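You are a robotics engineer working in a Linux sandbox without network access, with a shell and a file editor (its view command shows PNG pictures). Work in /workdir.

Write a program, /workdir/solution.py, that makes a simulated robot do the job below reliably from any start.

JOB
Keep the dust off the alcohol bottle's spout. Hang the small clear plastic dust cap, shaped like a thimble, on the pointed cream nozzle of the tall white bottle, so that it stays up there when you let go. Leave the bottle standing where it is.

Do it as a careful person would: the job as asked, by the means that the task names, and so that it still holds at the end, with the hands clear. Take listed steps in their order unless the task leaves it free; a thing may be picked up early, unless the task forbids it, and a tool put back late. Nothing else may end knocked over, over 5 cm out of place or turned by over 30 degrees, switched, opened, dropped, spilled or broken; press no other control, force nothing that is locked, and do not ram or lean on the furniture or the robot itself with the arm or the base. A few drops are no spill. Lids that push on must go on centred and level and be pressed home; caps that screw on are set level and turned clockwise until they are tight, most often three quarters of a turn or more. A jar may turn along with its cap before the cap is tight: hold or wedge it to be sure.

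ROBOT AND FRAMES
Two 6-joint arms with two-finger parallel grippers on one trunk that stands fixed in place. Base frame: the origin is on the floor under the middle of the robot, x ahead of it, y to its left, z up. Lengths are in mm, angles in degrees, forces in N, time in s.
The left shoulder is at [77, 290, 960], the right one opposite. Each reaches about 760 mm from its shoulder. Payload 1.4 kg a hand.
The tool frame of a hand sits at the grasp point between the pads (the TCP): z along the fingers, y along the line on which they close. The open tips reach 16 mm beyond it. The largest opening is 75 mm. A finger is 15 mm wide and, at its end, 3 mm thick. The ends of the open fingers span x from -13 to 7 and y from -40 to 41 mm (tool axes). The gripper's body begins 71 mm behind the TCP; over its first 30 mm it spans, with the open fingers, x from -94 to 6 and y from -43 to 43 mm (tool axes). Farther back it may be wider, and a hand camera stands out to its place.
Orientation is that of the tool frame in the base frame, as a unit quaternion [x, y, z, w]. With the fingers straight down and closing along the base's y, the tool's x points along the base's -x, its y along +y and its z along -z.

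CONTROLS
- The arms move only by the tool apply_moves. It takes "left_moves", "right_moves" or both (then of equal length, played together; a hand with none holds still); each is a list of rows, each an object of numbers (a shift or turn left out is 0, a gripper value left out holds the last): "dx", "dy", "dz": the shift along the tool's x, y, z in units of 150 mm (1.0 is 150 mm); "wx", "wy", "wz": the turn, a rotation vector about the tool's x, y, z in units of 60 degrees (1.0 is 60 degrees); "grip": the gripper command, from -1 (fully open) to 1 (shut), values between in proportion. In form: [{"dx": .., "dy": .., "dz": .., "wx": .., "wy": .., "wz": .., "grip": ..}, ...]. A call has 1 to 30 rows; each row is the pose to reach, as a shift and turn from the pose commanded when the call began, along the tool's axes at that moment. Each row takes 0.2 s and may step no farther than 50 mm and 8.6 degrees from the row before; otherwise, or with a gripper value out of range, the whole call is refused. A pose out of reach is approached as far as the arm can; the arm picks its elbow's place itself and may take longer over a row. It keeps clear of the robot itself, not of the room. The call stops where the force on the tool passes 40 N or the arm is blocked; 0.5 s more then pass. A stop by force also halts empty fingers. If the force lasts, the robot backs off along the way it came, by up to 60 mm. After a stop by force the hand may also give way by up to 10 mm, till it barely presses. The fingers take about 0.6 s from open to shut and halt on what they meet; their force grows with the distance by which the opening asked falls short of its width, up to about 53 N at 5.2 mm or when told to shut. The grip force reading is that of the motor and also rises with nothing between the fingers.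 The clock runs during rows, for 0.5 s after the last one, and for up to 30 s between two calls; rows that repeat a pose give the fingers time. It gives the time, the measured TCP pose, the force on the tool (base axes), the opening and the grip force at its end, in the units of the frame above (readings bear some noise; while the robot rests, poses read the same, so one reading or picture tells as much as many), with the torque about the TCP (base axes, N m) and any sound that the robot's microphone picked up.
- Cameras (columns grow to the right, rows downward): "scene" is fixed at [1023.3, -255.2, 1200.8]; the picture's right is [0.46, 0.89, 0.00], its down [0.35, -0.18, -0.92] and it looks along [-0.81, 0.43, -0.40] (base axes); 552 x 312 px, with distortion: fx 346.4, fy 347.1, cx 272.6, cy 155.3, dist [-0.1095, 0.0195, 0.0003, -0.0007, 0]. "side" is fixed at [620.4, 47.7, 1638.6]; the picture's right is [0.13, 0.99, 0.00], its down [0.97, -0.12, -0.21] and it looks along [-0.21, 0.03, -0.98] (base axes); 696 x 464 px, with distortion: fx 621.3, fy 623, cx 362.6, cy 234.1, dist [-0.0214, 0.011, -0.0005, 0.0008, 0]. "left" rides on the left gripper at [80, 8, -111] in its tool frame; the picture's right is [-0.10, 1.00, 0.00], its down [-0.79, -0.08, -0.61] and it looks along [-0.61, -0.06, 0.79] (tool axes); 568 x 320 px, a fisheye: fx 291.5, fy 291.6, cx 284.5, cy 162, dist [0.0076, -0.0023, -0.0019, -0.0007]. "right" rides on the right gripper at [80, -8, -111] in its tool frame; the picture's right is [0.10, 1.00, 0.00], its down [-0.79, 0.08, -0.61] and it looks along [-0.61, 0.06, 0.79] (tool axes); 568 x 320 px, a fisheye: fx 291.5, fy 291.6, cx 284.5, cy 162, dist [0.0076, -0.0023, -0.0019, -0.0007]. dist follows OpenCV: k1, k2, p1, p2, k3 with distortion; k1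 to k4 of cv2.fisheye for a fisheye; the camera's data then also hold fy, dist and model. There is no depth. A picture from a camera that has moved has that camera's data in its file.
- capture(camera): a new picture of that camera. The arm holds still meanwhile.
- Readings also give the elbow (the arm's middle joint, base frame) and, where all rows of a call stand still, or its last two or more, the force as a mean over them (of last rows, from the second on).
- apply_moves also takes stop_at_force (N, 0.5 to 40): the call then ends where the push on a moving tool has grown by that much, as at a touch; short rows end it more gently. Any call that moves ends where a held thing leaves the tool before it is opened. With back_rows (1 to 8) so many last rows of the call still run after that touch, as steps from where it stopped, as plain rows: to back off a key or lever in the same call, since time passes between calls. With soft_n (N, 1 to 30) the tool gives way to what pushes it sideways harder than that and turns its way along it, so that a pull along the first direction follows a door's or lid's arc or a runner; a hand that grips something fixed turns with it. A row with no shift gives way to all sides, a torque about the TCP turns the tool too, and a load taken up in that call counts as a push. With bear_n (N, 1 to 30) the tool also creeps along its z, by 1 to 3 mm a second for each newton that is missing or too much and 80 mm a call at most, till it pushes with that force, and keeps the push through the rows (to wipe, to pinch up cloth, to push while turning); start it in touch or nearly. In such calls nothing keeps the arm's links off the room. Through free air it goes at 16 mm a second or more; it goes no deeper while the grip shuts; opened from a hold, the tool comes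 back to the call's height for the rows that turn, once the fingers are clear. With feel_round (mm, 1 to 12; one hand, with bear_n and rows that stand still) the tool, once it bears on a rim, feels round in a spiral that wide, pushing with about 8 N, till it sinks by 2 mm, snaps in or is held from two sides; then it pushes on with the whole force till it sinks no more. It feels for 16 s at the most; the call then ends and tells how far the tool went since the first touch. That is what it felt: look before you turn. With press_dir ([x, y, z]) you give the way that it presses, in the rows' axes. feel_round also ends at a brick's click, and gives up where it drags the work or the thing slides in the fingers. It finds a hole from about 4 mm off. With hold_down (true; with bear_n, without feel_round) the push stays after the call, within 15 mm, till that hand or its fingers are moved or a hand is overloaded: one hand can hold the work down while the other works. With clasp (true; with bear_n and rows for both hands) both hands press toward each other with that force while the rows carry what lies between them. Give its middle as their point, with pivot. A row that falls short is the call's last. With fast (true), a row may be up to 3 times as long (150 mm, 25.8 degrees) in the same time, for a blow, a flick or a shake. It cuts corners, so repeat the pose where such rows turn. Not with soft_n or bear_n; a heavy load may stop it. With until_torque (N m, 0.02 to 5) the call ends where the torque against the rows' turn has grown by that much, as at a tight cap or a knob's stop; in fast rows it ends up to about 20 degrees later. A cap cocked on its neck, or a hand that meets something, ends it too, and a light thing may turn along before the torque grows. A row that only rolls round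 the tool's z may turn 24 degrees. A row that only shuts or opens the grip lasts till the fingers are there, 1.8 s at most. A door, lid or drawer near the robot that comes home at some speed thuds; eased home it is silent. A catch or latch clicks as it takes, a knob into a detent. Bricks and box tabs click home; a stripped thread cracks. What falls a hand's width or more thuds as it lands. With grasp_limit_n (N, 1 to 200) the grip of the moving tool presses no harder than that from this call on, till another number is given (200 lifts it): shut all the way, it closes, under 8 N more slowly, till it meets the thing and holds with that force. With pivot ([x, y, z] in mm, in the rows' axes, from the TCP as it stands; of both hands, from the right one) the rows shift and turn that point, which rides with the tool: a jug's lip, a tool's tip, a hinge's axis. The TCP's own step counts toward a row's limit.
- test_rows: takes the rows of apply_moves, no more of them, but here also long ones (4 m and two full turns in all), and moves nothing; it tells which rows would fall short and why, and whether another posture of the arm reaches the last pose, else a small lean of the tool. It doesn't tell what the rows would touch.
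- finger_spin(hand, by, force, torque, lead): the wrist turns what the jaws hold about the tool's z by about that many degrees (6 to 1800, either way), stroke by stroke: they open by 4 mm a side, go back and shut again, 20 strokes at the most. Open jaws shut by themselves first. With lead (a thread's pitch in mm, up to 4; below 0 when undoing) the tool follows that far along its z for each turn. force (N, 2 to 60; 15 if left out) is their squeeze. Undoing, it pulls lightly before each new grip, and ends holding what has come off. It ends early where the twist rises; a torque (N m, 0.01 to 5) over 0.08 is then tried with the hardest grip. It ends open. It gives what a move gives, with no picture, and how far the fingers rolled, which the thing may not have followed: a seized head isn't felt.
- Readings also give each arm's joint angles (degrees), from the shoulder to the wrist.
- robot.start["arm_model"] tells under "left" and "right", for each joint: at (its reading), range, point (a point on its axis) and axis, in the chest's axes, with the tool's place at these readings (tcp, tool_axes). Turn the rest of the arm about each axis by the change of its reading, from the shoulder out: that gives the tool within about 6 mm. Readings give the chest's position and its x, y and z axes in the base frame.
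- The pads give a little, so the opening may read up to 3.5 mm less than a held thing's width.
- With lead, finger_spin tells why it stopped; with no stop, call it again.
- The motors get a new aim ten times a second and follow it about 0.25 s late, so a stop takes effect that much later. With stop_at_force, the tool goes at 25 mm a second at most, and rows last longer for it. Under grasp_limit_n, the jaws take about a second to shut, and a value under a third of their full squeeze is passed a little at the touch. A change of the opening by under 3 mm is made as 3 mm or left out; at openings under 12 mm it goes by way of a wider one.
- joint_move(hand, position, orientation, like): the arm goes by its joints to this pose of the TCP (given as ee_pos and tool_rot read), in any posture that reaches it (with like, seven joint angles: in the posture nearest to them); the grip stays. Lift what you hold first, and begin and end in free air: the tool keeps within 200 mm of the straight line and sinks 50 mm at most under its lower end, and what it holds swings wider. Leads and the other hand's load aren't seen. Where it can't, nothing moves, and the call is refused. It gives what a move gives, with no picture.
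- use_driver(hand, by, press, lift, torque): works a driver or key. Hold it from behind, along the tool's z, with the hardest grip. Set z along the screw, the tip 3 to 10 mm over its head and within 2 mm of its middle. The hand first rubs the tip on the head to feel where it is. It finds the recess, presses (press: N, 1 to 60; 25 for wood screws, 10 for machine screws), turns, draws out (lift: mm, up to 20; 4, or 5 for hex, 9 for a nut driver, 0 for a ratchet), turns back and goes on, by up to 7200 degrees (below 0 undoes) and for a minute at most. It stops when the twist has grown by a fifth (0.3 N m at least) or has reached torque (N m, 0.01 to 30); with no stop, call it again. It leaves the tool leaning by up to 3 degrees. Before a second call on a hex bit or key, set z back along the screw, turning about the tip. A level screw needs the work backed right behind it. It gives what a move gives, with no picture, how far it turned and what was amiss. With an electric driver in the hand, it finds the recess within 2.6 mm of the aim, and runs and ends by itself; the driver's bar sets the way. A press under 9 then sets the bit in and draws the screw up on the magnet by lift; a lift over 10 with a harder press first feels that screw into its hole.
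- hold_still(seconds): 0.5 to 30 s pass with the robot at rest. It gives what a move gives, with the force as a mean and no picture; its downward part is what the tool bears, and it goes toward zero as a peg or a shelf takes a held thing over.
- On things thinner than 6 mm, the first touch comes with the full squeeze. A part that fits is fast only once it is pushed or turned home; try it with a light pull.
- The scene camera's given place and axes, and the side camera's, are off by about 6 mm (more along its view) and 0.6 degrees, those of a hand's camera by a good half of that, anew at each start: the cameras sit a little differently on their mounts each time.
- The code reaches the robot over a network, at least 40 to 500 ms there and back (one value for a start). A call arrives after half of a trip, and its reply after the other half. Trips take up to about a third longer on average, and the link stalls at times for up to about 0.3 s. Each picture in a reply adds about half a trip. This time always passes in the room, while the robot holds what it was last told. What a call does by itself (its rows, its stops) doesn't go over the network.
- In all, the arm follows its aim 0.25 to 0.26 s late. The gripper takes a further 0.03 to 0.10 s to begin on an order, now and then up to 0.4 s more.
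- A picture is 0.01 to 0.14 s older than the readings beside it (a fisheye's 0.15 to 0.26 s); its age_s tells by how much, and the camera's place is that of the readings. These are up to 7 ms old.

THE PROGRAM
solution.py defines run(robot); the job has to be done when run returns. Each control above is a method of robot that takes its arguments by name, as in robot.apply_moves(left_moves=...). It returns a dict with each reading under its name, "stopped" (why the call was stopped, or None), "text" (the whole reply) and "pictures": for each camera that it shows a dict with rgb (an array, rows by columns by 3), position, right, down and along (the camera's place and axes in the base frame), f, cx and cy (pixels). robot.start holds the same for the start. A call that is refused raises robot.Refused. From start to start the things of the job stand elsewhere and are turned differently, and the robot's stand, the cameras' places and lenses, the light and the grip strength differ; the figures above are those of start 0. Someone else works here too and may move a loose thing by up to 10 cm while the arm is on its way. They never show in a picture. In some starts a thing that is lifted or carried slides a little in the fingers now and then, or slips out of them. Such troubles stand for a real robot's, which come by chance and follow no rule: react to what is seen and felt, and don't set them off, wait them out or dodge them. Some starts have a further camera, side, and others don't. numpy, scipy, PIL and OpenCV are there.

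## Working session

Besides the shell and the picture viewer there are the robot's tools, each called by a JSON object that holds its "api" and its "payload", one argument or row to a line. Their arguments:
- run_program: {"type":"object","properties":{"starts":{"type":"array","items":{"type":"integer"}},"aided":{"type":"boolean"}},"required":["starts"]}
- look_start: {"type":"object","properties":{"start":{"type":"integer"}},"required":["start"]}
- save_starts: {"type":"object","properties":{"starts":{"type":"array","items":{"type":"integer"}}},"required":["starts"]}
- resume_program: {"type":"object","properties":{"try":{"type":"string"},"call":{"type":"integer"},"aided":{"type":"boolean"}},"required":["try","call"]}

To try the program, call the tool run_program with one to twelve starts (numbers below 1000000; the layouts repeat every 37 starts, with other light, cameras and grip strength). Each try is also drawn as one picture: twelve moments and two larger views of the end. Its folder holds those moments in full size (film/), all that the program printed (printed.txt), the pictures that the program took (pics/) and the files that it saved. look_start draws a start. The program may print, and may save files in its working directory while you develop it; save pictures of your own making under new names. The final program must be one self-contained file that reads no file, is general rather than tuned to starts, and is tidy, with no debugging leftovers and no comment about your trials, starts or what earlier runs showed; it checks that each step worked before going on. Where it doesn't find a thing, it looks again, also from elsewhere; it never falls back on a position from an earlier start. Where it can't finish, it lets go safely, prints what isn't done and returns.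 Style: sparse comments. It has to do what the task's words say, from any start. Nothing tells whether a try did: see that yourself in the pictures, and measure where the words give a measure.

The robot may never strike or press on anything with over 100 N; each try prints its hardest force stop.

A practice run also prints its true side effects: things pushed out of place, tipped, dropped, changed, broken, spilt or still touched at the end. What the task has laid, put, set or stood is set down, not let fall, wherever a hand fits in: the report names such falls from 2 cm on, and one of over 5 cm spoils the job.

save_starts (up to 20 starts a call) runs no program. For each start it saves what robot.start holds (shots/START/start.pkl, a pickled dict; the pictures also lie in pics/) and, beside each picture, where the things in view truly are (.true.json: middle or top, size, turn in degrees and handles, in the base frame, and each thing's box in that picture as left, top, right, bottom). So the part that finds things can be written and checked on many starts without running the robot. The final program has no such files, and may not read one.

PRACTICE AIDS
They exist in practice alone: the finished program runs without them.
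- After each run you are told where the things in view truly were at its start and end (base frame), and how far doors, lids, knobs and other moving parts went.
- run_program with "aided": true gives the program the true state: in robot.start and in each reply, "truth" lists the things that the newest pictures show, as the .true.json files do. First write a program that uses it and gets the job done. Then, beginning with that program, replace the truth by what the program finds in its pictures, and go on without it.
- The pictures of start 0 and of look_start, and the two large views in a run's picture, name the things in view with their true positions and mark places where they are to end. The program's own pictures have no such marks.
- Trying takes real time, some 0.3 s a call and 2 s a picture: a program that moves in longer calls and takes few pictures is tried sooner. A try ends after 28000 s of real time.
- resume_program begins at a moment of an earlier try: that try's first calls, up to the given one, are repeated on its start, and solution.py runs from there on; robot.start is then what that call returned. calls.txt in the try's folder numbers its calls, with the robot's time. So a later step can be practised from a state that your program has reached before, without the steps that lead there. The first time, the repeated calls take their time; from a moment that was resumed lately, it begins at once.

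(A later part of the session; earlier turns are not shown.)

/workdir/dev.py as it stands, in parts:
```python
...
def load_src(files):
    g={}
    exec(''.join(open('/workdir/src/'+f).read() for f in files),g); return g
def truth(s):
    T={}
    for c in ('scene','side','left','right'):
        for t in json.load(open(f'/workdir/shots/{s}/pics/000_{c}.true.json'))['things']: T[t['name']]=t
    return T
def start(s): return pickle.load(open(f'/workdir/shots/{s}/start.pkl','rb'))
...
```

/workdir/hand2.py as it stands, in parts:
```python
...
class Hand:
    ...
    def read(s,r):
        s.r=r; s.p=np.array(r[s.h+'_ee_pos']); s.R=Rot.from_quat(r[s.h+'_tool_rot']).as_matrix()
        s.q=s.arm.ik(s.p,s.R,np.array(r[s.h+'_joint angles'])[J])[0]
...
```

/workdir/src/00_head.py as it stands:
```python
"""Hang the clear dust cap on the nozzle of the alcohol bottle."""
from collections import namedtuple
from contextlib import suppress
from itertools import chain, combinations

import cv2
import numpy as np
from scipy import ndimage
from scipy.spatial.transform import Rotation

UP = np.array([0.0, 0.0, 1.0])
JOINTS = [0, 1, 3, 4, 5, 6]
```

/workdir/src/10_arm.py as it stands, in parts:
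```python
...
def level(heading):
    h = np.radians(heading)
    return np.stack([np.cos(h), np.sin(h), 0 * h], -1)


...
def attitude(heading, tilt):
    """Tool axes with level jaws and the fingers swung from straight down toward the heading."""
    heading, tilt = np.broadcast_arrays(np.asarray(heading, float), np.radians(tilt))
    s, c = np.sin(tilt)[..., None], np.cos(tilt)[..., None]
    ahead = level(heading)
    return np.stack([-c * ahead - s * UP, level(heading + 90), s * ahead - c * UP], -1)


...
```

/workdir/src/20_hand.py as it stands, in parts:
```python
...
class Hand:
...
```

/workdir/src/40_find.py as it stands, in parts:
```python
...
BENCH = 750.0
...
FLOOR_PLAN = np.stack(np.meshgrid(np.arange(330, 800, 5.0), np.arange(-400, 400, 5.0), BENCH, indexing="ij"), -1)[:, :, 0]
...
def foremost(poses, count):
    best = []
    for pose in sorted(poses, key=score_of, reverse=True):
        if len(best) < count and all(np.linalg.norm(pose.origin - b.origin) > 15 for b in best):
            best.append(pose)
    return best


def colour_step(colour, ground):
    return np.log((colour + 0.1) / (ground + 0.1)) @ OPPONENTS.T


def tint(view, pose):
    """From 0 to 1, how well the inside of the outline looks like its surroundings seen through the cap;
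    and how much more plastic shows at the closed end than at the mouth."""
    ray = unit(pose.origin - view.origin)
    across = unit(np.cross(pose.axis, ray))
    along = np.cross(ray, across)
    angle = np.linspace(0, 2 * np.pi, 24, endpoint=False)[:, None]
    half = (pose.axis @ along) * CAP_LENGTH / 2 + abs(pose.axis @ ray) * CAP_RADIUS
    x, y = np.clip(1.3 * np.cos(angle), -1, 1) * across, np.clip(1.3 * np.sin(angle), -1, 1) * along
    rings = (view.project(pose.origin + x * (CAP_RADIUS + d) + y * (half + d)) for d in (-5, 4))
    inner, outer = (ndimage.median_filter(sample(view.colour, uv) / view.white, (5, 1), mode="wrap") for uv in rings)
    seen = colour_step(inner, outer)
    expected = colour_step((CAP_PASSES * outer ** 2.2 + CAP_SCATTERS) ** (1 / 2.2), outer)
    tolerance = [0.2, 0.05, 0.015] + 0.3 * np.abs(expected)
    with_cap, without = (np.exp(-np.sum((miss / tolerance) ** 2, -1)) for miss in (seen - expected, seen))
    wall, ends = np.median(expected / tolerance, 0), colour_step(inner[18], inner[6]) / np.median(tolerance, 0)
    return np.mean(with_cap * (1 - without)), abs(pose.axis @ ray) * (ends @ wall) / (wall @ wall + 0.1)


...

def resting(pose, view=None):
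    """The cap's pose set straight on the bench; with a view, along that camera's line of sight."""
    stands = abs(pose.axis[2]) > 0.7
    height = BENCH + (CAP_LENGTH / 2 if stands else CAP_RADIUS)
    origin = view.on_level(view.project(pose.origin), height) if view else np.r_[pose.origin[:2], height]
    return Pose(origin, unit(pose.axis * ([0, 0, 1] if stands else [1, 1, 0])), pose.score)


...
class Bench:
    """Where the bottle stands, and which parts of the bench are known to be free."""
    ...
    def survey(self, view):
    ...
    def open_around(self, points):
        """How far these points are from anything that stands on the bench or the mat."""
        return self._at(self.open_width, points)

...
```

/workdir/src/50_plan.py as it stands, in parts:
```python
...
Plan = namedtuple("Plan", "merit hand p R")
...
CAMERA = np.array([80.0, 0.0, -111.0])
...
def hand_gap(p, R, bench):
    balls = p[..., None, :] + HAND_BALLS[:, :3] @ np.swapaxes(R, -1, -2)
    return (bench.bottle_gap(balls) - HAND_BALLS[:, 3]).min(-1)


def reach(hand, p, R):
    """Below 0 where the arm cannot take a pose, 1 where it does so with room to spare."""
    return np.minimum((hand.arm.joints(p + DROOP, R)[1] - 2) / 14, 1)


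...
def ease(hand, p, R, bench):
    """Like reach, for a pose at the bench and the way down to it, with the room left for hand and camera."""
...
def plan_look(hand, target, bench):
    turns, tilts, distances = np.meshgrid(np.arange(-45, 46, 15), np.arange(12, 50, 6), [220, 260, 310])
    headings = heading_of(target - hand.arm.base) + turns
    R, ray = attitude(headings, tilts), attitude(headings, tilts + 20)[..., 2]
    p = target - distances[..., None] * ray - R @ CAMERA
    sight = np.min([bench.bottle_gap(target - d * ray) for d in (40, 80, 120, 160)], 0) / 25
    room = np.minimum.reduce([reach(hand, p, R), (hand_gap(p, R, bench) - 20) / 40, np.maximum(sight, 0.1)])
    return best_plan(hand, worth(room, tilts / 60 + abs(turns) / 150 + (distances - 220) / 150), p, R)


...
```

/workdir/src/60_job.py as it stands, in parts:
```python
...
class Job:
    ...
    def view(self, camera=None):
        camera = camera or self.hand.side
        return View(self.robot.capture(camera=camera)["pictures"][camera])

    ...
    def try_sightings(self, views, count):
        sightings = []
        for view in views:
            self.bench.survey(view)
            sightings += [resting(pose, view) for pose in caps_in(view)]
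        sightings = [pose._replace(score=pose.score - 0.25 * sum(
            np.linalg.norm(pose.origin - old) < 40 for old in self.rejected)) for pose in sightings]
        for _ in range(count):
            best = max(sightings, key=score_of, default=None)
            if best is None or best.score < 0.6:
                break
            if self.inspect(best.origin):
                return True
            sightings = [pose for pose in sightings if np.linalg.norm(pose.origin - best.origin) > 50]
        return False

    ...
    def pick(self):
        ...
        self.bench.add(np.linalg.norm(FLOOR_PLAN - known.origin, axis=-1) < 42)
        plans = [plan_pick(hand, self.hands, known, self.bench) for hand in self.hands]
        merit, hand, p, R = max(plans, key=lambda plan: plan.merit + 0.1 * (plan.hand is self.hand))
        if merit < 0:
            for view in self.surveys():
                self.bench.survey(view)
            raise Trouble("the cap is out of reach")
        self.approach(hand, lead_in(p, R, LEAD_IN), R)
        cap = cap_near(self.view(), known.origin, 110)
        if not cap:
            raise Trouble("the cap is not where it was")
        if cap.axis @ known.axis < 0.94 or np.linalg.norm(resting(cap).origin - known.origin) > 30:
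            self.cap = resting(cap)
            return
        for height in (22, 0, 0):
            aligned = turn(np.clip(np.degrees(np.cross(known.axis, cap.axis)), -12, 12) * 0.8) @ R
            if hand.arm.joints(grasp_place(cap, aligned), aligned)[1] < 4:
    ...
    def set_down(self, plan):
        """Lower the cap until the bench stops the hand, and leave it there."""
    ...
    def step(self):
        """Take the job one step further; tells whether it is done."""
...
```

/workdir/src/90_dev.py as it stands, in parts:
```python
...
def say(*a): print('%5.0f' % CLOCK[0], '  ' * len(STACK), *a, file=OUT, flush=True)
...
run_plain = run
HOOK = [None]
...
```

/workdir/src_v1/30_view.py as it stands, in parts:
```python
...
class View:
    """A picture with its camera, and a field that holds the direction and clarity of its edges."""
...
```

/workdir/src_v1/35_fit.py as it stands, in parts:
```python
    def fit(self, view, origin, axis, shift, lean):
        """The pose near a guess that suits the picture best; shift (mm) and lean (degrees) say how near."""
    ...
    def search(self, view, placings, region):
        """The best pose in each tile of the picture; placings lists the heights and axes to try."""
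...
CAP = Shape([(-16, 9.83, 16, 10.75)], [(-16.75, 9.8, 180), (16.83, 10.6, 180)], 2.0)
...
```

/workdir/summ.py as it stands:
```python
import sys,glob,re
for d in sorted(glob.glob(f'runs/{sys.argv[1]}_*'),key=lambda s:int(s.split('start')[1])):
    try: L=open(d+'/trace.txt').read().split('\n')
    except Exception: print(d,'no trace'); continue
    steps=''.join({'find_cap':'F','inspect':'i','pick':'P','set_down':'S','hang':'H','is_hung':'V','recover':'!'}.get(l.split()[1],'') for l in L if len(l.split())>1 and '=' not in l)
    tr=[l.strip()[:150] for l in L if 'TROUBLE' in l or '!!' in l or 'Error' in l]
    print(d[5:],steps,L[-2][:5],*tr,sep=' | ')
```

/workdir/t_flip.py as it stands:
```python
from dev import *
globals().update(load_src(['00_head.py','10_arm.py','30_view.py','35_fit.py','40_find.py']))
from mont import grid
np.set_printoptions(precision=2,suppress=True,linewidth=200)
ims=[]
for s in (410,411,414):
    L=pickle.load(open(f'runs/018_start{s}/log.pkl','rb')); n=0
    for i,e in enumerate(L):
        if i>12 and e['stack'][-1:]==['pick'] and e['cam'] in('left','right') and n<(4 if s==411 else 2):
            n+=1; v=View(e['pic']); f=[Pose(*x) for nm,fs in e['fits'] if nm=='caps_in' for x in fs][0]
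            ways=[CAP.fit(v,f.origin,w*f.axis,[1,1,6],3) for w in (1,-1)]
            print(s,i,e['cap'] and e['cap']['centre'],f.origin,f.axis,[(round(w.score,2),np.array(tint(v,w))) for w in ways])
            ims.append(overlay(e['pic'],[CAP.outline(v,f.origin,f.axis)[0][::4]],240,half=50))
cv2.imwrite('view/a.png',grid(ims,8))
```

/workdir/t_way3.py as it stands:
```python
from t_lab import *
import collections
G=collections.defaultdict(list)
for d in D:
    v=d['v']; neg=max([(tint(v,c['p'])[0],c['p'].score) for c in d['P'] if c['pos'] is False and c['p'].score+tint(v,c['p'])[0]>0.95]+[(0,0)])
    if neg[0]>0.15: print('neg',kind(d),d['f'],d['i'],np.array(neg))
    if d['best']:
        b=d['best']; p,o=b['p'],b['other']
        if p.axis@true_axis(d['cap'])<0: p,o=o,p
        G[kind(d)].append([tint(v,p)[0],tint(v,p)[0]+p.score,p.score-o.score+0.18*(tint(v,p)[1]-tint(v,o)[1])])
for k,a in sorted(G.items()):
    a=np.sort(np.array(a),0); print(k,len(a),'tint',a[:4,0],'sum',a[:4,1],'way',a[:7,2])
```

View /workdir/view/a.png

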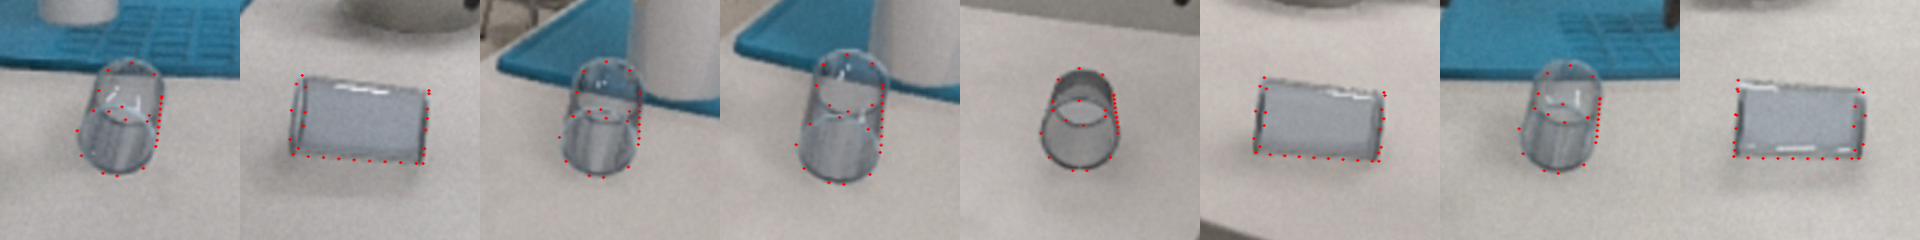

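```bash
cd /workdir; export OMP_NUM_THREADS=1; python - <<'E'
s=open('src/40_find.py').read()
a=s.index("    wall, ends = "); b=s.index("def resting")
s=s[:a]+'''    wall = np.median(expected / tolerance, 0)
    ends, grounds = (colour_step(ring[18], ring[6]) / np.median(tolerance, 0) for ring in (inner, outer))
    plain = abs(pose.axis @ ray) * np.exp(-grounds @ grounds / 3)
    return np.mean(with_cap * (1 - without)), plain * np.clip(ends @ wall / (wall @ wall + 0.1), -0.8, 0.8)


def caps_in(view, region=on_bench, count=6, heights=(15,), last_axis=0 * UP):
    """The likeliest places of the cap; their scores add up outline and tint."""
    placings = [(BENCH + z, level(h)) for z in heights for h in np.arange(0, 180, 15.0)]
    placings += [(BENCH + z + 6, -UP) for z in heights]
    rough = foremost(CAP.search(view, placings, region), 100)
    caps = []
    for guess in foremost([p._replace(score=p.score + tint(view, p)[0]) for p in rough], count):
        first = CAP.fit(view, guess.origin, guess.axis, [2.5, 2.5, 14], 7)
        pose = max((CAP.fit(view, first.origin, way * first.axis, [1, 1, 6], 3) for way in (1, -1)),
                   key=lambda pose: pose.score + 0.18 * tint(view, pose)[1] + 0.025 * pose.axis @ last_axis)
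        caps.append(pose._replace(score=pose.score + tint(view, pose)[0]))
    return foremost(caps, count)


def cap_near(view, place, radius, last_axis=0 * UP):
    """The cap in a close view. The bench must show through it, the more clearly if it lies otherwise than before."""
    for cap in caps_in(view, lambda p: np.linalg.norm(p - place, axis=-1) < radius, 5, (16, 6, 26), last_axis):
        as_before = abs(cap.axis @ last_axis) > 0.9 and np.linalg.norm((cap.origin - place)[:2]) < 30
        if cap.score > 0.95 and tint(view, cap)[0] > (0.15 if as_before else 0.3):
            return cap
    return None


'''+s[b:]
open('src/40_find.py','w').write(s)
s=open('src/60_job.py').read()
s=s.replace("cap_near(self.view(), known.origin, 110)","cap_near(self.view(), known.origin, 120, known.axis)")
open('src/60_job.py','w').write(s)
E
python t_flip.py | sed 's/np.float64//g; s/array//g'; python t_way3.py | grep -v ^neg | sed 's/tint.*way/way/'
cat > src/94_drop.py <<'E'


# ---- experiment: the cap slips out of the fingers at a random moment
def drop_trial(robot):
    job = Job(robot); rng = np.random.default_rng(int(robot.start['left_ee_pos'][0] * 10) + int(robot.start['pictures']['scene']['rgb'].sum()))
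    play = Hand.play; state = dict(n=0, at=int(rng.choice([1, 2, 3, 11, 12, 12, 13, 14])))
    def watched(s, *a, **k):
        play(s, *a, **k)
        if job.held and s is job.hand:
            if 'hang' in STACK and state['n'] < 10: state['n'] = 10
            state['n'] += 1
            if state['n'] == state['at'] + 1 and state['at'] != -5:
                say('DROP', state, s.p); state['at'] = -5
                play(s, [s.aim] * 3, 34); play(s, [s.aim] * 4, 0)
    Hand.play = watched
    globals()['Job'] = lambda robot: job
    run_plain(robot)
HOOK[0] = drop_trial
E
./build.sh src/90_dev.py src/94_drop.py
```

```text
410 15 [558.0, -101.0, 761.0] [565.98 -89.59 760.59] [ 0.05 -1.   -0.03] [((0.78), ([0.4, 0. ])), ((0.87), ([ 0.36, -0.  ]))]
410 18 [558.0, -101.0, 761.0] [560.86 -92.46 777.08] [ 0.01  1.   -0.02] [((0.98), ([0.77, 0.  ])), ((0.91), ([0.77, 0.  ]))]
411 15 [512.0, -25.0, 761.0] [511.54 -19.73 765.96] [ 0.24 -0.97 -0.09] [((0.66), ([0.5, 0. ])), ((0.75), ([ 0.52, -0.  ]))]
411 18 [512.0, -25.0, 761.0] [509.86 -18.2  764.43] [ 0.24 -0.97 -0.07] [((0.77), ([0.68, 0.  ])), ((0.8), ([ 0.68, -0.  ]))]
411 25 [500.0, -153.0, 761.0] [ 495.75 -155.81  765.36] [-0.38  0.92  0.02] [((1.05), ([0.25, 0.72])), ((0.91), ([ 0.28, -0.68]))]
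411 30 [500.0, -153.0, 761.0] [ 500.71 -154.92  759.76] [-0.33  0.94 -0.  ] [((1.01), ([0.81, 0.  ])), ((0.94), ([ 0.8, -0. ]))]
414 15 [505.0, -98.0, 761.0] [512.39 -86.91 755.68] [-0.17 -0.99 -0.02] [((0.81), ([0.43, 0.  ])), ((0.86), ([ 0.42, -0.  ]))]
414 18 [505.0, -98.0, 761.0] [509.28 -97.95 759.44] [ 0.11  0.99 -0.01] [((0.95), ([0.73, 0.  ])), ((0.91), ([ 0.76, -0.  ]))]
hand/look/lie 23 way [0.11 0.13 0.13 0.13 0.13 0.14 0.15]
hand/look/mat 13 way [0.01 0.01 0.02 0.02 0.03 0.03 0.04]
hand/pick/lie 25 way [-0.27 -0.17  0.01  0.03  0.04  0.05  0.05]
hand/pick/mat 6 way [-0.02 -0.    0.05  0.05  0.05  0.1 ]
hand/pick/stand 15 way [0.12 0.12 0.14 0.14 0.14 0.15 0.15]
scene/look/lie 23 way [0.04 0.06 0.06 0.06 0.06 0.07 0.08]
scene/look/mat 4 way [0.02 0.04 0.05 0.07]
side/look/lie 24 way [-0.06  0.02  0.03  0.03  0.03  0.03  0.03]
side/look/mat 5 way [-0.01  0.    0.01  0.02  0.03]
side/look/stand 9 way [-0.03  0.01  0.01  0.04  0.05  0.09  0.13]
1081 solution.py
```

{"api": "run_program", "payload": {
  "starts": [420,421,422,423,424,425],
  "aided": true
}}

```text
start 420: the program ran to its end; ended at 831 s after 267 calls; force stops 0; side effects: clear cap was dropped, not set down; picture: runs/019_start420/film.png
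truly, at the start (base frame, mm): clear dust cap middle [587.0, -70.0, 761.0], turned -90.0 degrees; alcohol bottle cap middle [583.0, 87.0, 868.0], turned 82.0 degrees; stencil case middle [512.0, 200.0, 754.0], turned -90.0 degrees; alcohol bottle middle [583.0, 87.0, 806.0], turned 82.0 degrees; plastic pry pick middle [545.0, 200.0, 753.0], turned -90.0 degrees; grey screwdriver middle [529.0, 293.0, 761.0], turned 125.0 degrees; flux syringe cap middle [529.0, 260.0, 762.0], turned 118.0 degrees; earpiece speaker middle [554.0, 248.0, 754.0], turned -89.0 degrees; flux syringe middle [562.0, 278.0, 762.0], turned 118.0 degrees
truly, at the end (base frame, mm): clear dust cap middle [321.0, 102.0, 11.0], turned 116.0 degrees; alcohol bottle cap middle [583.0, 87.0, 868.0], turned 82.0 degrees; toothbrush middle [525.0, 367.0, 758.0], turned 129.0 degrees; grey screwdriver middle [529.0, 293.0, 761.0], turned 125.0 degrees; soldering iron middle [471.0, 555.0, 764.0], turned 180.0 degrees; flux syringe cap middle [529.0, 260.0, 762.0], turned 118.0 degrees; used wick piece middle [551.0, 336.0, 753.0], turned -90.0 degrees; zoom knob middle [522.0, 677.0, 997.0], turned to 0.0 degrees (shut 0.0, open 270.0); phone main board middle [545.0, 512.0, 773.0], turned -64.0 degrees; stencil case middle [512.0, 200.0, 754.0], turned -90.0 degrees; flux syringe middle [562.0, 278.0, 762.0], turned 118.0 degrees; earpiece speaker middle [554.0, 248.0, 754.0], turned -89.0 degrees; board holder middle [560.0, 523.0, 769.0], turned -64.0 degrees; soldering iron cord middle [491.0, 445.0, 687.0]; crumpled tissue middle [600.0, 390.0, 760.0]; plastic pry pick middle [545.0, 200.0, 753.0], turned -90.0 degrees
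truly, parts that move: ring light thumbscrew turns from 0 (shut) to 360 (open) degrees: -0 at the start, -0 to -0 on the way, -0 at the end; zoom knob turns from 0 (shut) to 270 (open) degrees: 0 at the start, 0 to 0 on the way, 0 at the end; plate temperature dial turns from 0 (shut) to 270 (open) degrees: 0 at the start, 0 to 0 on the way, 0 at the end; preheating plate switch turns from 0 (shut) to 44 (open) degrees: -0 at the start, -0 to -0 on the way, -0 at the end; tweezers arm turns from 0 (shut) to 3 (open) degrees: -0 at the start, -0 to -0 on the way, -0 at the end; holder jaw slides from -3 (shut) to 8 (open) mm: -0.1 at the start, -0.1 to -0.1 on the way, -0.1 at the end; copper wick end turns from -60 (shut) to 60 (open) degrees: 0 at the start, 0 to 0 on the way, 0 at the end
Setback: the cap is not in the hand.
Setback: the cap is not to be seen.
Setback: the cap is not to be seen.
Setback: the cap is not to be seen.
Setback: the cap is not to be seen.
Setback: the cap is not to be seen.
Setback: the cap is not to be seen.
Setback: the cap is not to be seen.
Setback: the cap is not to be seen.
Setback: the cap is not to be seen.
Not done: the cap does not hang on the nozzle.

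start 421: the program ran to its end; ended at 306 s after 137 calls; force stops 0; side effects: none; picture: runs/019_start421/film.png
truly, at the start (base frame, mm): clear dust cap middle [587.0, -20.0, 761.0], turned -90.0 degrees; alcohol bottle cap middle [568.0, 162.0, 868.0], turned 139.0 degrees; alcohol bottle middle [568.0, 162.0, 806.0], turned 139.0 degrees; stencil case middle [512.0, 250.0, 754.0], turned -90.0 degrees; plastic pry pick middle [545.0, 250.0, 753.0], turned -90.0 degrees; grey screwdriver middle [528.0, 343.0, 761.0], turned 125.0 degrees; flux syringe cap middle [529.0, 310.0, 762.0], turned 118.0 degrees; earpiece speaker middle [554.0, 298.0, 754.0], turned -89.0 degrees; flux syringe middle [562.0, 328.0, 762.0], turned 118.0 degrees; phone battery middle [617.0, 270.0, 760.0], turned -91.0 degrees; toothbrush middle [525.0, 417.0, 758.0], turned 129.0 degrees; opened phone middle [629.0, 268.0, 757.0], turned -91.0 degrees
truly, at the end (base frame, mm): clear dust cap middle [568.0, 162.0, 879.0], turned 92.0 degrees; alcohol bottle cap middle [568.0, 162.0, 868.0], turned 139.0 degrees; grey screwdriver middle [528.0, 343.0, 761.0], turned 125.0 degrees; toothbrush middle [525.0, 417.0, 758.0], turned 129.0 degrees; flux syringe cap middle [529.0, 310.0, 762.0], turned 118.0 degrees; stencil case middle [512.0, 250.0, 754.0], turned -90.0 degrees; solder offcut middle [534.0, 454.0, 753.0], turned -90.0 degrees; used wick piece middle [551.0, 386.0, 753.0], turned -90.0 degrees; flux syringe middle [562.0, 328.0, 762.0], turned 118.0 degrees; earpiece speaker middle [554.0, 298.0, 754.0], turned -89.0 degrees; plastic pry pick middle [545.0, 250.0, 753.0], turned -90.0 degrees; soldering iron middle [471.0, 605.0, 764.0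], turned 180.0 degrees; alcohol bottle middle [568.0, 162.0, 806.0], turned 139.0 degrees; phone main board middle [545.0, 562.0, 773.0], turned -64.0 degrees; crumpled tissue middle [600.0, 440.0, 760.0]; steel spatula middle [608.0, 407.0, 755.0], turned 128.0 degrees
truly, parts that move: ring light thumbscrew turns from 0 (shut) to 360 (open) degrees: -0 at the start, -0 to -0 on the way, -0 at the end; plate temperature dial turns from 0 (shut) to 270 (open) degrees: 0 at the start, 0 to 0 on the way, 0 at the end; preheating plate switch turns from 0 (shut) to 44 (open) degrees: -0 at the start, -0 to -0 on the way, -0 at the end
Setback: the cap is not in the hand.
The cap hangs on the nozzle.

start 422: the program ran to its end; ended at 205 s after 89 calls; force stops 0; side effects: none; picture: runs/019_start422/film.png
truly, at the start (base frame, mm): clear dust cap middle [537.0, -120.0, 761.0], turned -90.0 degrees; alcohol bottle cap middle [570.0, 0.0, 868.0], turned 137.0 degrees; stencil case middle [462.0, 150.0, 754.0], turned -90.0 degrees; grey screwdriver middle [479.0, 243.0, 761.0], turned 125.0 degrees; flux syringe cap middle [479.0, 210.0, 762.0], turned 118.0 degrees; plastic pry pick middle [495.0, 150.0, 753.0], turned -90.0 degrees; earpiece speaker middle [504.0, 198.0, 754.0], turned -89.0 degrees; alcohol bottle middle [570.0, 0.0, 806.0], turned 137.0 degrees; flux syringe middle [512.0, 228.0, 762.0], turned 118.0 degrees; toothbrush middle [475.0, 317.0, 758.0], turned 129.0 degrees; used wick piece middle [501.0, 286.0, 753.0], turned -90.0 degrees; phone battery middle [567.0, 170.0, 760.0], turned -91.0 degrees; opened phone middle [579.0, 168.0, 757.0], turned -91.0 degrees; steel dipping dish middle [655.0, -110.0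, 764.0], turned -90.0 degrees; flex cable middle [583.0, 239.0, 755.0], turned -90.0 degrees; steel spatula middle [558.0, 307.0, 755.0], turned 128.0 degrees
truly, at the end (base frame, mm): clear dust cap middle [570.0, 0.0, 879.0], turned -145.0 degrees; alcohol bottle cap middle [570.0, 0.0, 868.0], turned 137.0 degrees; ring light thumbscrew middle [489.0, 607.0, 971.0], turned to -0.0 degrees (shut 0.0, open 360.0); soldering iron middle [421.0, 505.0, 764.0], turned 180.0 degrees; toothbrush middle [475.0, 317.0, 758.0], turned 129.0 degrees; phone main board middle [495.0, 462.0, 773.0], turned -64.0 degrees; grey screwdriver middle [479.0, 243.0, 761.0], turned 125.0 degrees; board holder middle [510.0, 473.0, 769.0], turned -64.0 degrees; used wick piece middle [501.0, 286.0, 753.0], turned -90.0 degrees; microscope head middle [512.0, 650.0, 1048.0], slid to -0.0 (shut -20.0, open 20.0); holder jaw middle [522.0, 479.0, 771.0], slid to -0.1 (shut -3.0, open 8.0); flux syringe cap middle [479.0, 210.0, 762.0], turned 118.0 degrees; solder wick spool middle [461.0, 555.0, 764.0], turned -90.0 degrees; crumpled tissue middle [550.0, 340.0, 760.0]; flux syringe middle [512.0, 228.0, 762.0], turned 118.0 degrees; soldering iron cord middle [441.0, 395.0, 687.0]
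truly, parts that move: ring light thumbscrew turns from 0 (shut) to 360 (open) degrees: -0 at the start, -0 to -0 on the way, -0 at the end; microscope head slides from -20 (shut) to 20 (open) mm: -0 at the start, -0 to -0 on the way, -0 at the end; holder jaw slides from -3 (shut) to 8 (open) mm: -0.1 at the start, -0.1 to -0.1 on the way, -0.1 at the end; plate temperature dial turns from 0 (shut) to 270 (open) degrees: 0 at the start, 0 to 0 on the way, 0 at the end; preheating plate switch turns from 0 (shut) to 44 (open) degrees: -0 at the start, -0 to -0 on the way, -0 at the end; zoom knob turns from 0 (shut) to 270 (open) degrees: 0 at the start, 0 to 0 on the way, 0 at the end; tweezers arm turns from 0 (shut) to 3 (open) degrees: -0 at the start, -0 to -0 on the way, -0 at the end
Setback: the cap is not in the hand.
The cap hangs on the nozzle.

start 423: the program ran to its end; ended at 123 s after 53 calls; force stops 0; side effects: none; picture: runs/019_start423/film.png
truly, at the start (base frame, mm): clear dust cap middle [537.0, -20.0, 761.0], turned -90.0 degrees; alcohol bottle cap middle [476.0, 135.0, 868.0], turned -100.0 degrees; alcohol bottle middle [476.0, 135.0, 806.0], turned -100.0 degrees; stencil case middle [462.0, 250.0, 754.0], turned -90.0 degrees; plastic pry pick middle [495.0, 250.0, 753.0], turned -90.0 degrees; flux syringe cap middle [479.0, 310.0, 762.0], turned 118.0 degrees; grey screwdriver middle [479.0, 343.0, 761.0], turned 125.0 degrees; earpiece speaker middle [504.0, 298.0, 754.0], turned -89.0 degrees; flux syringe middle [512.0, 328.0, 762.0], turned 118.0 degrees; phone battery middle [567.0, 270.0, 760.0], turned -91.0 degrees; opened phone middle [579.0, 268.0, 757.0], turned -91.0 degrees; toothbrush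 middle [475.0, 417.0, 758.0], turned 129.0 degrees; flex cable middle [583.0, 339.0, 755.0], turned -90.0 degrees; charging board middle [577.0, 364.0, 754.0], turned -90.0 degrees; marker pen middle [653.0, 222.0, 757.0], turned -1.0 degrees; steel spatula middle [558.0, 407.0, 755.0], turned 128.0 degrees
truly, at the end (base frame, mm): clear dust cap middle [476.0, 135.0, 879.0], turned -159.0 degrees; alcohol bottle cap middle [476.0, 135.0, 868.0], turned -100.0 degrees; grey screwdriver middle [479.0, 343.0, 761.0], turned 125.0 degrees; toothbrush middle [475.0, 417.0, 758.0], turned 129.0 degrees; flux syringe cap middle [479.0, 310.0, 762.0], turned 118.0 degrees; stencil case middle [462.0, 250.0, 754.0], turned -90.0 degrees; flux syringe middle [512.0, 328.0, 762.0], turned 118.0 degrees; earpiece speaker middle [504.0, 298.0, 754.0], turned -89.0 degrees; plastic pry pick middle [495.0, 250.0, 753.0], turned -90.0 degrees; alcohol bottle middle [476.0, 135.0, 806.0], turned -100.0 degrees; soldering iron middle [421.0, 605.0, 764.0], turned 180.0 degrees; crumpled tissue middle [550.0, 440.0, 760.0]; steel spatula middle [558.0, 407.0, 755.0], turned 128.0 degrees; phone main board middle [495.0, 562.0, 773.0], turned -64.0 degrees; charging board middle [577.0, 364.0, 754.0], turned -90.0 degrees; phone battery middle [567.0, 270.0, 760.0], turned -91.0 degrees
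truly, parts that move: plate temperature dial turns from 0 (shut) to 270 (open) degrees: 0 at the start, 0 to 0 on the way, 0 at the end; preheating plate switch turns from 0 (shut) to 44 (open) degrees: -0 at the start, -0 to -0 on the way, -0 at the end
Setback: the cap is not in the hand.
The cap hangs on the nozzle.

start 424: the program ran to its end; ended at 796 s after 250 calls; force stops 0; side effects: clear cap was dropped, not set down; picture: runs/019_start424/film.png
truly, at the start (base frame, mm): clear dust cap middle [587.0, -70.0, 761.0], turned -90.0 degrees; alcohol bottle cap middle [516.0, 77.0, 868.0], turned 119.0 degrees; alcohol bottle middle [516.0, 77.0, 806.0], turned 119.0 degrees; stencil case middle [512.0, 200.0, 754.0], turned -90.0 degrees; grey screwdriver middle [529.0, 293.0, 761.0], turned 125.0 degrees; flux syringe cap middle [529.0, 260.0, 762.0], turned 118.0 degrees; plastic pry pick middle [545.0, 200.0, 753.0], turned -90.0 degrees; earpiece speaker middle [554.0, 248.0, 754.0], turned -89.0 degrees; flux syringe middle [562.0, 278.0, 762.0], turned 118.0 degrees; toothbrush middle [525.0, 367.0, 758.0], turned 129.0 degrees; phone battery middle [617.0, 220.0, 760.0], turned -91.0 degrees; opened phone middle [629.0, 218.0, 757.0], turned -91.0 degrees; flex cable middle [633.0, 289.0, 755.0], turned -90.0 degrees; steel spatula middle [608.0, 357.0, 755.0], turned 128.0 degrees; charging board middle [627.0, 314.0, 754.0], turned -90.0 degrees
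truly, at the end (base frame, mm): clear dust cap middle [247.0, 302.0, 11.0], turned -30.0 degrees; alcohol bottle cap middle [516.0, 77.0, 868.0], turned 119.0 degrees; grey screwdriver middle [529.0, 293.0, 761.0], turned 125.0 degrees; toothbrush middle [525.0, 367.0, 758.0], turned 129.0 degrees; soldering iron middle [471.0, 555.0, 764.0], turned 180.0 degrees; flux syringe cap middle [529.0, 260.0, 762.0], turned 118.0 degrees; used wick piece middle [551.0, 336.0, 753.0], turned -90.0 degrees; stencil case middle [512.0, 200.0, 754.0], turned -90.0 degrees; flux syringe middle [562.0, 278.0, 762.0], turned 118.0 degrees; zoom knob middle [522.0, 677.0, 997.0], turned to 0.0 degrees (shut 0.0, open 270.0); phone main board middle [545.0, 512.0, 773.0], turned -64.0 degrees; earpiece speaker middle [554.0, 248.0, 754.0], turned -89.0 degrees; board holder middle [560.0, 523.0, 769.0], turned -64.0 degrees; soldering iron cord middle [491.0, 445.0, 687.0]; crumpled tissue middle [600.0, 390.0, 760.0]; plastic pry pick middle [545.0, 200.0, 753.0], turned -90.0 degrees
truly, parts that move: ring light thumbscrew turns from 0 (shut) to 360 (open) degrees: -0 at the start, -0 to -0 on the way, -0 at the end; zoom knob turns from 0 (shut) to 270 (open) degrees: 0 at the start, 0 to 0 on the way, 0 at the end; plate temperature dial turns from 0 (shut) to 270 (open) degrees: 0 at the start, 0 to 0 on the way, 0 at the end; preheating plate switch turns from 0 (shut) to 44 (open) degrees: -0 at the start, -0 to -0 on the way, -0 at the end; tweezers arm turns from 0 (shut) to 3 (open) degrees: -0 at the start, -0 to -0 on the way, -0 at the end; soldering station switch turns from 0 (shut) to 44 (open) degrees: -0 at the start, -0 to -0 on the way, -0 at the end; holder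 jaw slides from -3 (shut) to 8 (open) mm: -0.1 at the start, -0.1 to -0.1 on the way, -0.1 at the end
Setback: the cap is not in the hand.
Setback: the cap is not to be seen.
Setback: the cap is not to be seen.
Setback: the cap is not to be seen.
Setback: the cap is not to be seen.
Setback: the cap is not to be seen.
Setback: the cap is not to be seen.
Setback: the cap is not to be seen.
Setback: the cap is not to be seen.
Setback: the cap is not to be seen.
Not done: the cap does not hang on the nozzle.

start 425: the program ran to its end; ended at 162 s after 66 calls; force stops 0; side effects: none; picture: runs/019_start425/film.png
truly, at the start (base frame, mm): clear dust cap middle [537.0, -70.0, 761.0], turned -90.0 degrees; alcohol bottle cap middle [542.0, 109.0, 868.0], turned 53.0 degrees; stencil case middle [462.0, 200.0, 754.0], turned -90.0 degrees; alcohol bottle middle [542.0, 109.0, 806.0], turned 53.0 degrees; plastic pry pick middle [495.0, 200.0, 753.0], turned -90.0 degrees; grey screwdriver middle [479.0, 293.0, 761.0], turned 125.0 degrees; flux syringe cap middle [479.0, 260.0, 762.0], turned 118.0 degrees; earpiece speaker middle [504.0, 248.0, 754.0], turned -89.0 degrees; flux syringe middle [512.0, 278.0, 762.0], turned 118.0 degrees; phone battery middle [567.0, 220.0, 760.0], turned -91.0 degrees; used wick piece middle [501.0, 336.0, 753.0], turned -90.0 degrees; opened phone middle [579.0, 218.0, 757.0], turned -91.0 degrees; toothbrush middle [475.0, 367.0, 758.0], turned 129.0 degrees; steel dipping dish middle [655.0, -60.0, 764.0], turned -90.0 degrees; scrap shield middle [643.0, -253.0, 755.0], turned -120.0 degrees; flex cable middle [583.0, 289.0, 755.0], turned -90.0 degrees
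truly, at the end (base frame, mm): clear dust cap middle [542.0, 108.0, 879.0], turned 68.0 degrees; alcohol bottle cap middle [542.0, 109.0, 868.0], turned 53.0 degrees; toothbrush middle [475.0, 367.0, 758.0], turned 129.0 degrees; grey screwdriver middle [479.0, 293.0, 761.0], turned 125.0 degrees; flux syringe cap middle [479.0, 260.0, 762.0], turned 118.0 degrees; used wick piece middle [501.0, 336.0, 753.0], turned -90.0 degrees; soldering iron middle [421.0, 555.0, 764.0], turned 180.0 degrees; flux syringe middle [512.0, 278.0, 762.0], turned 118.0 degrees; ring light thumbscrew middle [489.0, 657.0, 971.0], turned to -0.0 degrees (shut 0.0, open 360.0); stencil case middle [462.0, 200.0, 754.0], turned -90.0 degrees; phone main board middle [495.0, 512.0, 773.0], turned -64.0 degrees; zoom knob middle [472.0, 677.0, 997.0], turned to 0.0 degrees (shut 0.0, open 270.0); earpiece speaker middle [504.0, 248.0, 754.0], turned -89.0 degrees; crumpled tissue middle [550.0, 390.0, 760.0]; board holder middle [510.0, 523.0, 769.0], turned -64.0 degrees; steel spatula middle [558.0, 357.0, 755.0], turned 128.0 degrees
truly, parts that move: ring light thumbscrew turns from 0 (shut) to 360 (open) degrees: -0 at the start, -0 to -0 on the way, -0 at the end; zoom knob turns from 0 (shut) to 270 (open) degrees: 0 at the start, 0 to 0 on the way, 0 at the end; plate temperature dial turns from 0 (shut) to 270 (open) degrees: 0 at the start, 0 to 0 on the way, 0 at the end; preheating plate switch turns from 0 (shut) to 44 (open) degrees: -0 at the start, -0 to -0 on the way, -0 at the end; tweezers arm turns from 0 (shut) to 3 (open) degrees: -0 at the start, -0 to -0 on the way, -0 at the end
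Setback: the cap is not in the hand.
The cap hangs on the nozzle.
```

```bash
cd /workdir; export OMP_NUM_THREADS=1; python summ.py 019 | cut -c1-200; for s in 420 421 422 423 424 425; do echo == $s; grep -B3 -A4 DROP runs/019_start$s/trace.txt | sed 's/bot \[.*//; s/  */ /g' | cut -c1-110 | grep -v bottle_in; done; grep -h -e '!!' runs/019_start420/trace.txt | head -3; sed -n '/DROP/,$p' runs/019_start421/trace.txt | grep -e cap_near -e 'set_down' -e TROUB -e ' hang' | sed 's/bot \[.*//; s/  */ /g' | cut -c1-100
```

```text
019_start420 | FiPSPH!Fiiiii!Fiiiii!Fiiiii!Fiiiii!Fiiii!Fiii!Fi!Fi!Fii! |   820 | 112    !! heard: thud, thud, thud | 118      TROUBLE the cap is not in the hand | 211    TROUBLE the cap is not to be 
019_start421 | FiPS!FiPSPPSPSPHV |   299 | 69    TROUBLE the cap is not in the hand
019_start422 | FiPS!FiPSPHV |   196 | 56    TROUBLE the cap is not in the hand | 102    !! right hand out of reach, approached as far as the arm can: row 4 (row 4: joint 4 at its end (1 is at the shou
019_start423 | FiPSPH!V |   115 | 109      TROUBLE the cap is not in the hand
019_start424 | FiPSPH!Fiiiii!Fiiiii!Fiiiii!Fiiii!Fii!F!Fi!F!Fii! |   783 | 108    !! heard: thud, thud | 115      TROUBLE the cap is not in the hand | 201    TROUBLE the cap is not to be seen | 309   
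019_start425 | FiPS!FiPHV |   153 | 66    TROUBLE the cap is not in the hand
== 420
 100 [18 right] [501.0, 59.7, 961.4] 20.1 T cap ([513.0, 67.0, 947.0], 179, -164.0) 
 100 face_nozzle = view Pose([574.8 84.3 869. ] [0.02, 0.02, 1.0] 0.84)
 100 see_held = Pose([507. 63.7 950. ] [0.04, 0.03, -1.0] 0.72)
 110 DROP {'n': 14, 'at': 13} [554.7 68.9 945.1]
 112 !! heard: thud, thud, thud
 118 [19 right] [553.5, 68.9, 939.2] 0.0 T cap ([321.0, 102.0, 11.0], 88, 116.0) 
 118 TROUBLE the cap is not in the hand
 118 recover 
== 421
 47 [9 right] [540.7, -10.6, 823.9] 20.6 T cap ([552.0, -18.0, 807.0], 89, -90.0) 
 47 see_held = Pose([550.8 -12.4 815.9] [1.0, -0.06, 0.06] 0.64)
 47 set_down Plan(0.94 right [571.1 -77.5 777.5] h-90 t-38)
 54 DROP {'n': 3, 'at': 2} [572.5 -77.4 852.7]
 58 [10 side] T cap ([585.0, -105.0, 761.0], 88, -156.0) 
 69 TROUBLE the cap is not in the hand
 69 recover 
== 422
 40 set_down Plan(0.98 right [ 496.9 -136.8 779.2] h-90 t-38)
 46 [11 side] T cap ([498.0, -127.0, 828.0], 173, -177.0) 
 51 DROP {'n': 4, 'at': 3} [ 496.4 -135.7 808.6]
 56 TROUBLE the cap is not in the hand
 56 recover 
 59 find_cap 
 64 [12 side] T cap ([512.0, -178.0, 761.0], 88, -163.0) 
== 423
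 100 [19 right] [456.2, 114.2, 934.6] 20.4 T cap ([460.0, 122.0, 923.0], 179, -158.0) 
 100 see_held = Pose([463.1 119.4 924.9] [0.01, 0.01, -1.0] 0.72)
 100 see_nozzle = Pose([478.3 132.6 866.4] [0.03, 0.02, 1.0] 0.82) tint -0.009 flank 0.009
 104 DROP {'n': 13, 'at': 12} [472.8 128.1 929.4]
 109 [20 right] [473.1, 127.7, 929.4] 0.0 T cap ([476.0, 135.0, 879.0], 180, -159.0) 
 109 TROUBLE the cap is not in the hand
 109 recover 
 113 is_hung 
== 424
 99 [18 right] [444.6, 50.0, 960.7] 20.8 T cap ([449.0, 49.0, 943.0], 176, -158.0) 
 99 face_nozzle = view Pose([518.8 81.5 873.9] [-0.01, 0.06, 1.0] 0.91)
 99 see_held = Pose([449.3 53.2 949.2] [0.02, 0.01, -1.0] 0.69)
 107 DROP {'n': 13, 'at': 12} [498.3 65.9 942.7]
 108 !! heard: thud, thud
 115 [19 right] [498.5, 66.1, 945.3] 0.0 T cap ([247.0, 302.0, 11.0], 88, -30.0) 
 115 TROUBLE the cap is not in the hand
 115 recover 
== 425
 47 [10 right] [488.3, -70.8, 814.6] 20.4 T cap ([502.0, -71.0, 809.0], 89, -89.0) 
 47 see_held = Pose([499.1 -73. 807.6] [1.0, -0.03, 0.03] 0.70)
 47 set_down Plan(0.63 right [ 565.3 -155.8 778.4] h120 t-38)
 56 DROP {'n': 3, 'at': 2} [ 565.5 -152.9 850.3]
 61 [11 side] T cap ([563.0, -146.0, 767.0], 180, 44.0) 
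 66 TROUBLE the cap is not in the hand
 66 recover 
  112    !! heard: thud, thud, thud
 69 TROUBLE the cap is not in the hand
 88 cap_near = Pose([ 589.5 -100.8 767.6] [-0.3, 0.95, 0.01] 1.87)
 96 cap_near = Pose([ 586.3 -101.6 770.1] [-0.28, 0.96, 0.05] 1.82)
 119 set_down Plan(0.96 right [ 551. -109.3 770. ] h-45 t42)
 149 cap_near = Pose([ 632.6 -196. 762. ] [0.86, 0.51, 0.08] 1.42)
 157 cap_near = Pose([ 635.7 -198.7 767.6] [0.88, 0.47, 0.07] 1.56)
 175 set_down Plan(0.95 right [ 577. -161.8 770.9] h22 t21)
 197 cap_near = Pose([ 592.4 -162.9 770.4] [0.92, 0.37, 0.07] 1.52)
 218 set_down Plan(0.94 right [555.5 -92.4 778. ] h-90 t-38)
 253 cap_near = Pose([554.7 -78.2 762.5] [-0.04, -0.05, -1.0] 1.74)
 270 hang 
```

```bash
cd /workdir; export OMP_NUM_THREADS=1; sed -n '/cap_near = Pose(\[ 586.3/,/^  157/p' runs/019_start421/trace.txt | grep -v -e bottle_in -e caps_in | sed 's/bot \[.*//; s/  */ /g' | cut -c1-130; grep '!!' runs/019_start422/trace.txt | cut -c1-330; grep -B6 '!!' runs/019_start422/trace.txt | sed 's/bot \[.*//; s/  */ /g' | cut -c1-130 | head -6; sed -n '/DROP/,$p' runs/019_start424/trace.txt | grep -A1 ' inspect $' | grep -v -e inspect -e '^--' | sed 's/T cap.*//; s/  */ /g' | tr '\n' ';'
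```

```text
 96 cap_near = Pose([ 586.3 -101.6 770.1] [-0.28, 0.96, 0.05] 1.82)
 107 [17 right] [567.3, -108.1, 800.9] 47.6 T cap ([585.0, -105.0, 761.0], 88, -156.0) 
 107 track = Pose([ 586. -102.3 769. ] [-0.27, 0.96, 0.06] 0.99)
 114 [18 right] [579.9, -103.9, 776.3] 47.6 T cap ([585.0, -105.0, 761.0], 88, -156.0) 
 114 track = Pose([ 587.3 -101.1 770.1] [-0.29, 0.96, 0.06] 0.79)
 119 [19 right] [548.5, -115.3, 826.8] 34.2 T cap ([554.0, -119.0, 811.0], 89, -158.0) 
 119 see_held = Pose([ 555.9 -114. 817.8] [-0.27, 0.96, 0.05] 0.73)
 119 set_down Plan(0.96 right [ 551. -109.3 770. ] h-45 t42)
 124 [20 side] T cap ([555.0, -115.0, 833.0], 92, 139.0) 
 141 [21 side] T cap ([634.0, -197.0, 761.0], 88, 88.0) 
 141 pick 
 149 [22 side] T cap ([634.0, -197.0, 761.0], 88, 88.0) 
 149 [23 right] [530.2, -143.9, 828.4] 48.2 T cap ([634.0, -197.0, 761.0], 88, 88.0) 
 149 cap_near = Pose([ 632.6 -196. 762. ] [0.86, 0.51, 0.08] 1.42)
 149 [24 side] T cap ([634.0, -197.0, 761.0], 88, 88.0) 
 149 pick 
 157 [25 side] T cap ([634.0, -197.0, 761.0], 88, 88.0) 
  102    !! right hand out of reach, approached as far as the arm can: row 4 (row 4: joint 4 at its end (1 is at the shoulder); short by 9.0 mm and 0.0 degrees)
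 84 caps_in = Pose([ 515. -180.3 769.2] [-0.32, 0.94, 0.12] 1.59) Pose([ 519.2 -153.1 748.8] [0.28, 0.95, -0.14] 0.71) Pose([ 519.
 84 cap_near = Pose([ 515. -180.3 769.2] [-0.32, 0.94, 0.12] 1.59)
 92 [18 right] [522.4, -204.2, 798.3] 47.9 T cap ([512.0, -178.0, 761.0], 88, -163.0) 
 92 track = Pose([ 517.6 -180.2 768.6] [-0.31, 0.94, 0.1] 0.98)
 96 [19 right] [519.8, -189.5, 775.5] 47.9 T cap ([512.0, -178.0, 761.0], 88, -163.0) 
 96 track = Pose([ 518.4 -181.2 766.8] [-0.31, 0.94, 0.11] 1.01)
 136 [22 left] [533.6, 204.0, 855.9] 48.0 ; 144 [23 left] [462.5, 2.8, 907.8] 48.0 ; 191 [28 left] [695.8, 146.8, 853.2] 48.0 ; 196 [29 left] [629.3, 192.1, 831.9] 48.0 ; 201 [30 left] [687.8, 225.2, 847.6] 48.0 ; 224 [33 left] [490.6, 204.6, 861.8] 48.0 ; 231 [34 left] [415.8, 118.2, 854.7] 48.0 ; 281 [39 right] [694.6, -191.9, 853.0] 48.2 ; 295 [40 left] [705.2, 381.3, 846.1] 48.0 ; 309 [41 right] [695.0, -359.1, 841.6] 48.2 ; 334 [44 right] [579.1, -15.5, 846.6] 48.2 ; 348 [45 left] [579.8, 400.8, 843.1] 48.0 ; 400 [50 right] [679.7, -249.0, 874.0] 48.2 ; 414 [51 left] [712.1, 173.3, 852.7] 48.0 ; 421 [52 left] [646.9, 307.2, 830.2] 48.0 ; 446 [55 left] [603.2, -36.1, 836.7] 48.0 ; 494 [60 left] [695.2, 217.0, 861.7] 48.0 ; 498 [61 left] [664.5, 184.1, 827.3] 48.0 ; 507 [62 left] [437.5, 224.6, 860.3] 48.0 ; 529 [65 left] [481.2, 281.0, 861.7] 48.0 ; 535 [66 left] [564.6, 301.5, 858.5] 48.0 ; 673 [83 left] [678.1, 127.6, 842.6] 48.0 ; 776 [96 left] [668.4, 94.4, 870.6] 48.0 ; 783 [97 left] [618.3, -57.5, 835.4] 48.0 ;
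```

```bash
cd /workdir; export OMP_NUM_THREADS=1; python - <<'E'
s=open('src/50_plan.py').read()
s=s.replace("""    room = np.minimum.reduce([reach(hand, p, R), (hand_gap(p, R, bench) - 20) / 40, np.maximum(sight, 0.1)])
""","""    below = np.minimum(bench.open_around(p), bench.open_around(p + R @ CAMERA))
    room = np.minimum.reduce([reach(hand, p, R), (hand_gap(p, R, bench) - 20) / 40, np.maximum(sight, 0.1),
                              np.maximum(below - 10, p[..., 2] - BENCH - 115) / 20])
""")
open('src/50_plan.py','w').write(s)
s=open('src/60_job.py').read()
s=s.replace("best.score < 0.6:","best.score < 0.8:")
open('src/60_job.py','w').write(s)
E
cat > t_look.py <<'E'
from dev import *
globals().update(load_src(['00_head.py','10_arm.py','20_hand.py','30_view.py','35_fit.py','40_find.py','50_plan.py']))
class Rb: pass
rng=np.random.default_rng(0)
for cams in (('side','scene'),('scene',)):
  M=[];M2=[]
  for s in range(37):
    rb=Rb(); rb.start=start(s); T=truth(s); hands=[Hand(rb,x) for x in('right','left')]
    B=Bench(); B.bottle=np.r_[T['alcohol bottle cap']['centre'][:2],862.]; c=np.array(T['clear dust cap']['centre'],float)
    for k in cams: B.survey(View(rb.start['pictures'][k]))
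    P=[plan_look(h,c,B) for h in hands]; M.append([P[0].merit,P[1].merit,P[0].p[2],np.linalg.norm(P[0].p+P[0].R@CAMERA-c)])
    for k in range(8):
        q=c+level(rng.uniform(0,360))*rng.uniform(30,130); M2.append(max(plan_look(h,q,B).merit for h in hands))
  print(cams,np.percentile(M,[0,50,100],axis=0).round(2).tolist(),np.mean(np.array(M2)>0))
E
python t_look.py
cat > src/95_moved.py <<'E'


# ---- experiment: beliefs go stale, as if things had been moved; or the cap is stood mouth up
def moved_trial(robot):
    job = Job(robot); rng = np.random.default_rng(int(robot.start['left_ee_pos'][0] * 10) + int(robot.start['pictures']['scene']['rgb'].sum()))
    G = globals(); near = G['cap_near']
    if MODE == 'moved':
        while not job.cap: job.step()
        job.cap = job.cap._replace(origin=job.cap.origin + level(rng.uniform(100, 300)) * rng.uniform(60, 100)); say('FAKE cap', job.cap.origin)
        face = Job.face_nozzle; watch = Job.watch_bottle
        def faked(s, *a):
            Job.face_nozzle = face
            s.bench.bottle = s.bench.bottle + level(rng.uniform(60, 300)) * rng.uniform(30, 100); say('FAKE bottle', s.bench.bottle)
            Job.watch_bottle = lambda s: False
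            try: return face(s, *a)
            finally: Job.watch_bottle = watch
        Job.face_nozzle = faked
        job.cameras = ['scene']
    else:
        while not job.held: job.step()
        B, hand = job.bench, job.hand
        cells = FLOOR_PLAN[(B.bare_width > 60) & (FLOOR_PLAN[..., 0] < hand.p[0] + 20)]
        for k in range(6000):
            spot = cells[rng.integers(len(cells))]; R = attitude(-85, 46); p = spot + 10.6 * UP - R @ job.held.origin
            if ease(hand, p, R, B) > 0.3 and ease(hand, p, attitude(95, 46), B) > 0.3: break
        job.set_down(Plan(1, hand, p, R)); job.cap = job.cap._replace(axis=-job.cap.axis)
        def flipped(*a):
            c = near(*a); return c and c._replace(axis=c.axis * np.sign(c.axis[1]))
        G['cap_near'] = flipped
        for _ in range(3):
            if not job.held: job.step()
        G['cap_near'] = near
        job.step(); say('STOOD')
    G['Job'] = lambda robot: job
    run_plain(robot)
HOOK[0] = moved_trial
E
echo "MODE = 'moved'" > src/96_mode.py; ./build.sh src/90_dev.py src/95_moved.py src/96_mode.py
```

```text
('side', 'scene') [[0.51, 0.28, 841.24, 220.0], [0.6, 0.5, 850.39, 220.0], [0.82, 0.61, 889.55, 260.0]] 1.0
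('scene',) [[0.42, 0.28, 841.24, 220.0], [0.54, 0.46, 879.16, 260.0], [0.67, 0.53, 889.55, 260.0]] 1.0
1102 solution.py
```

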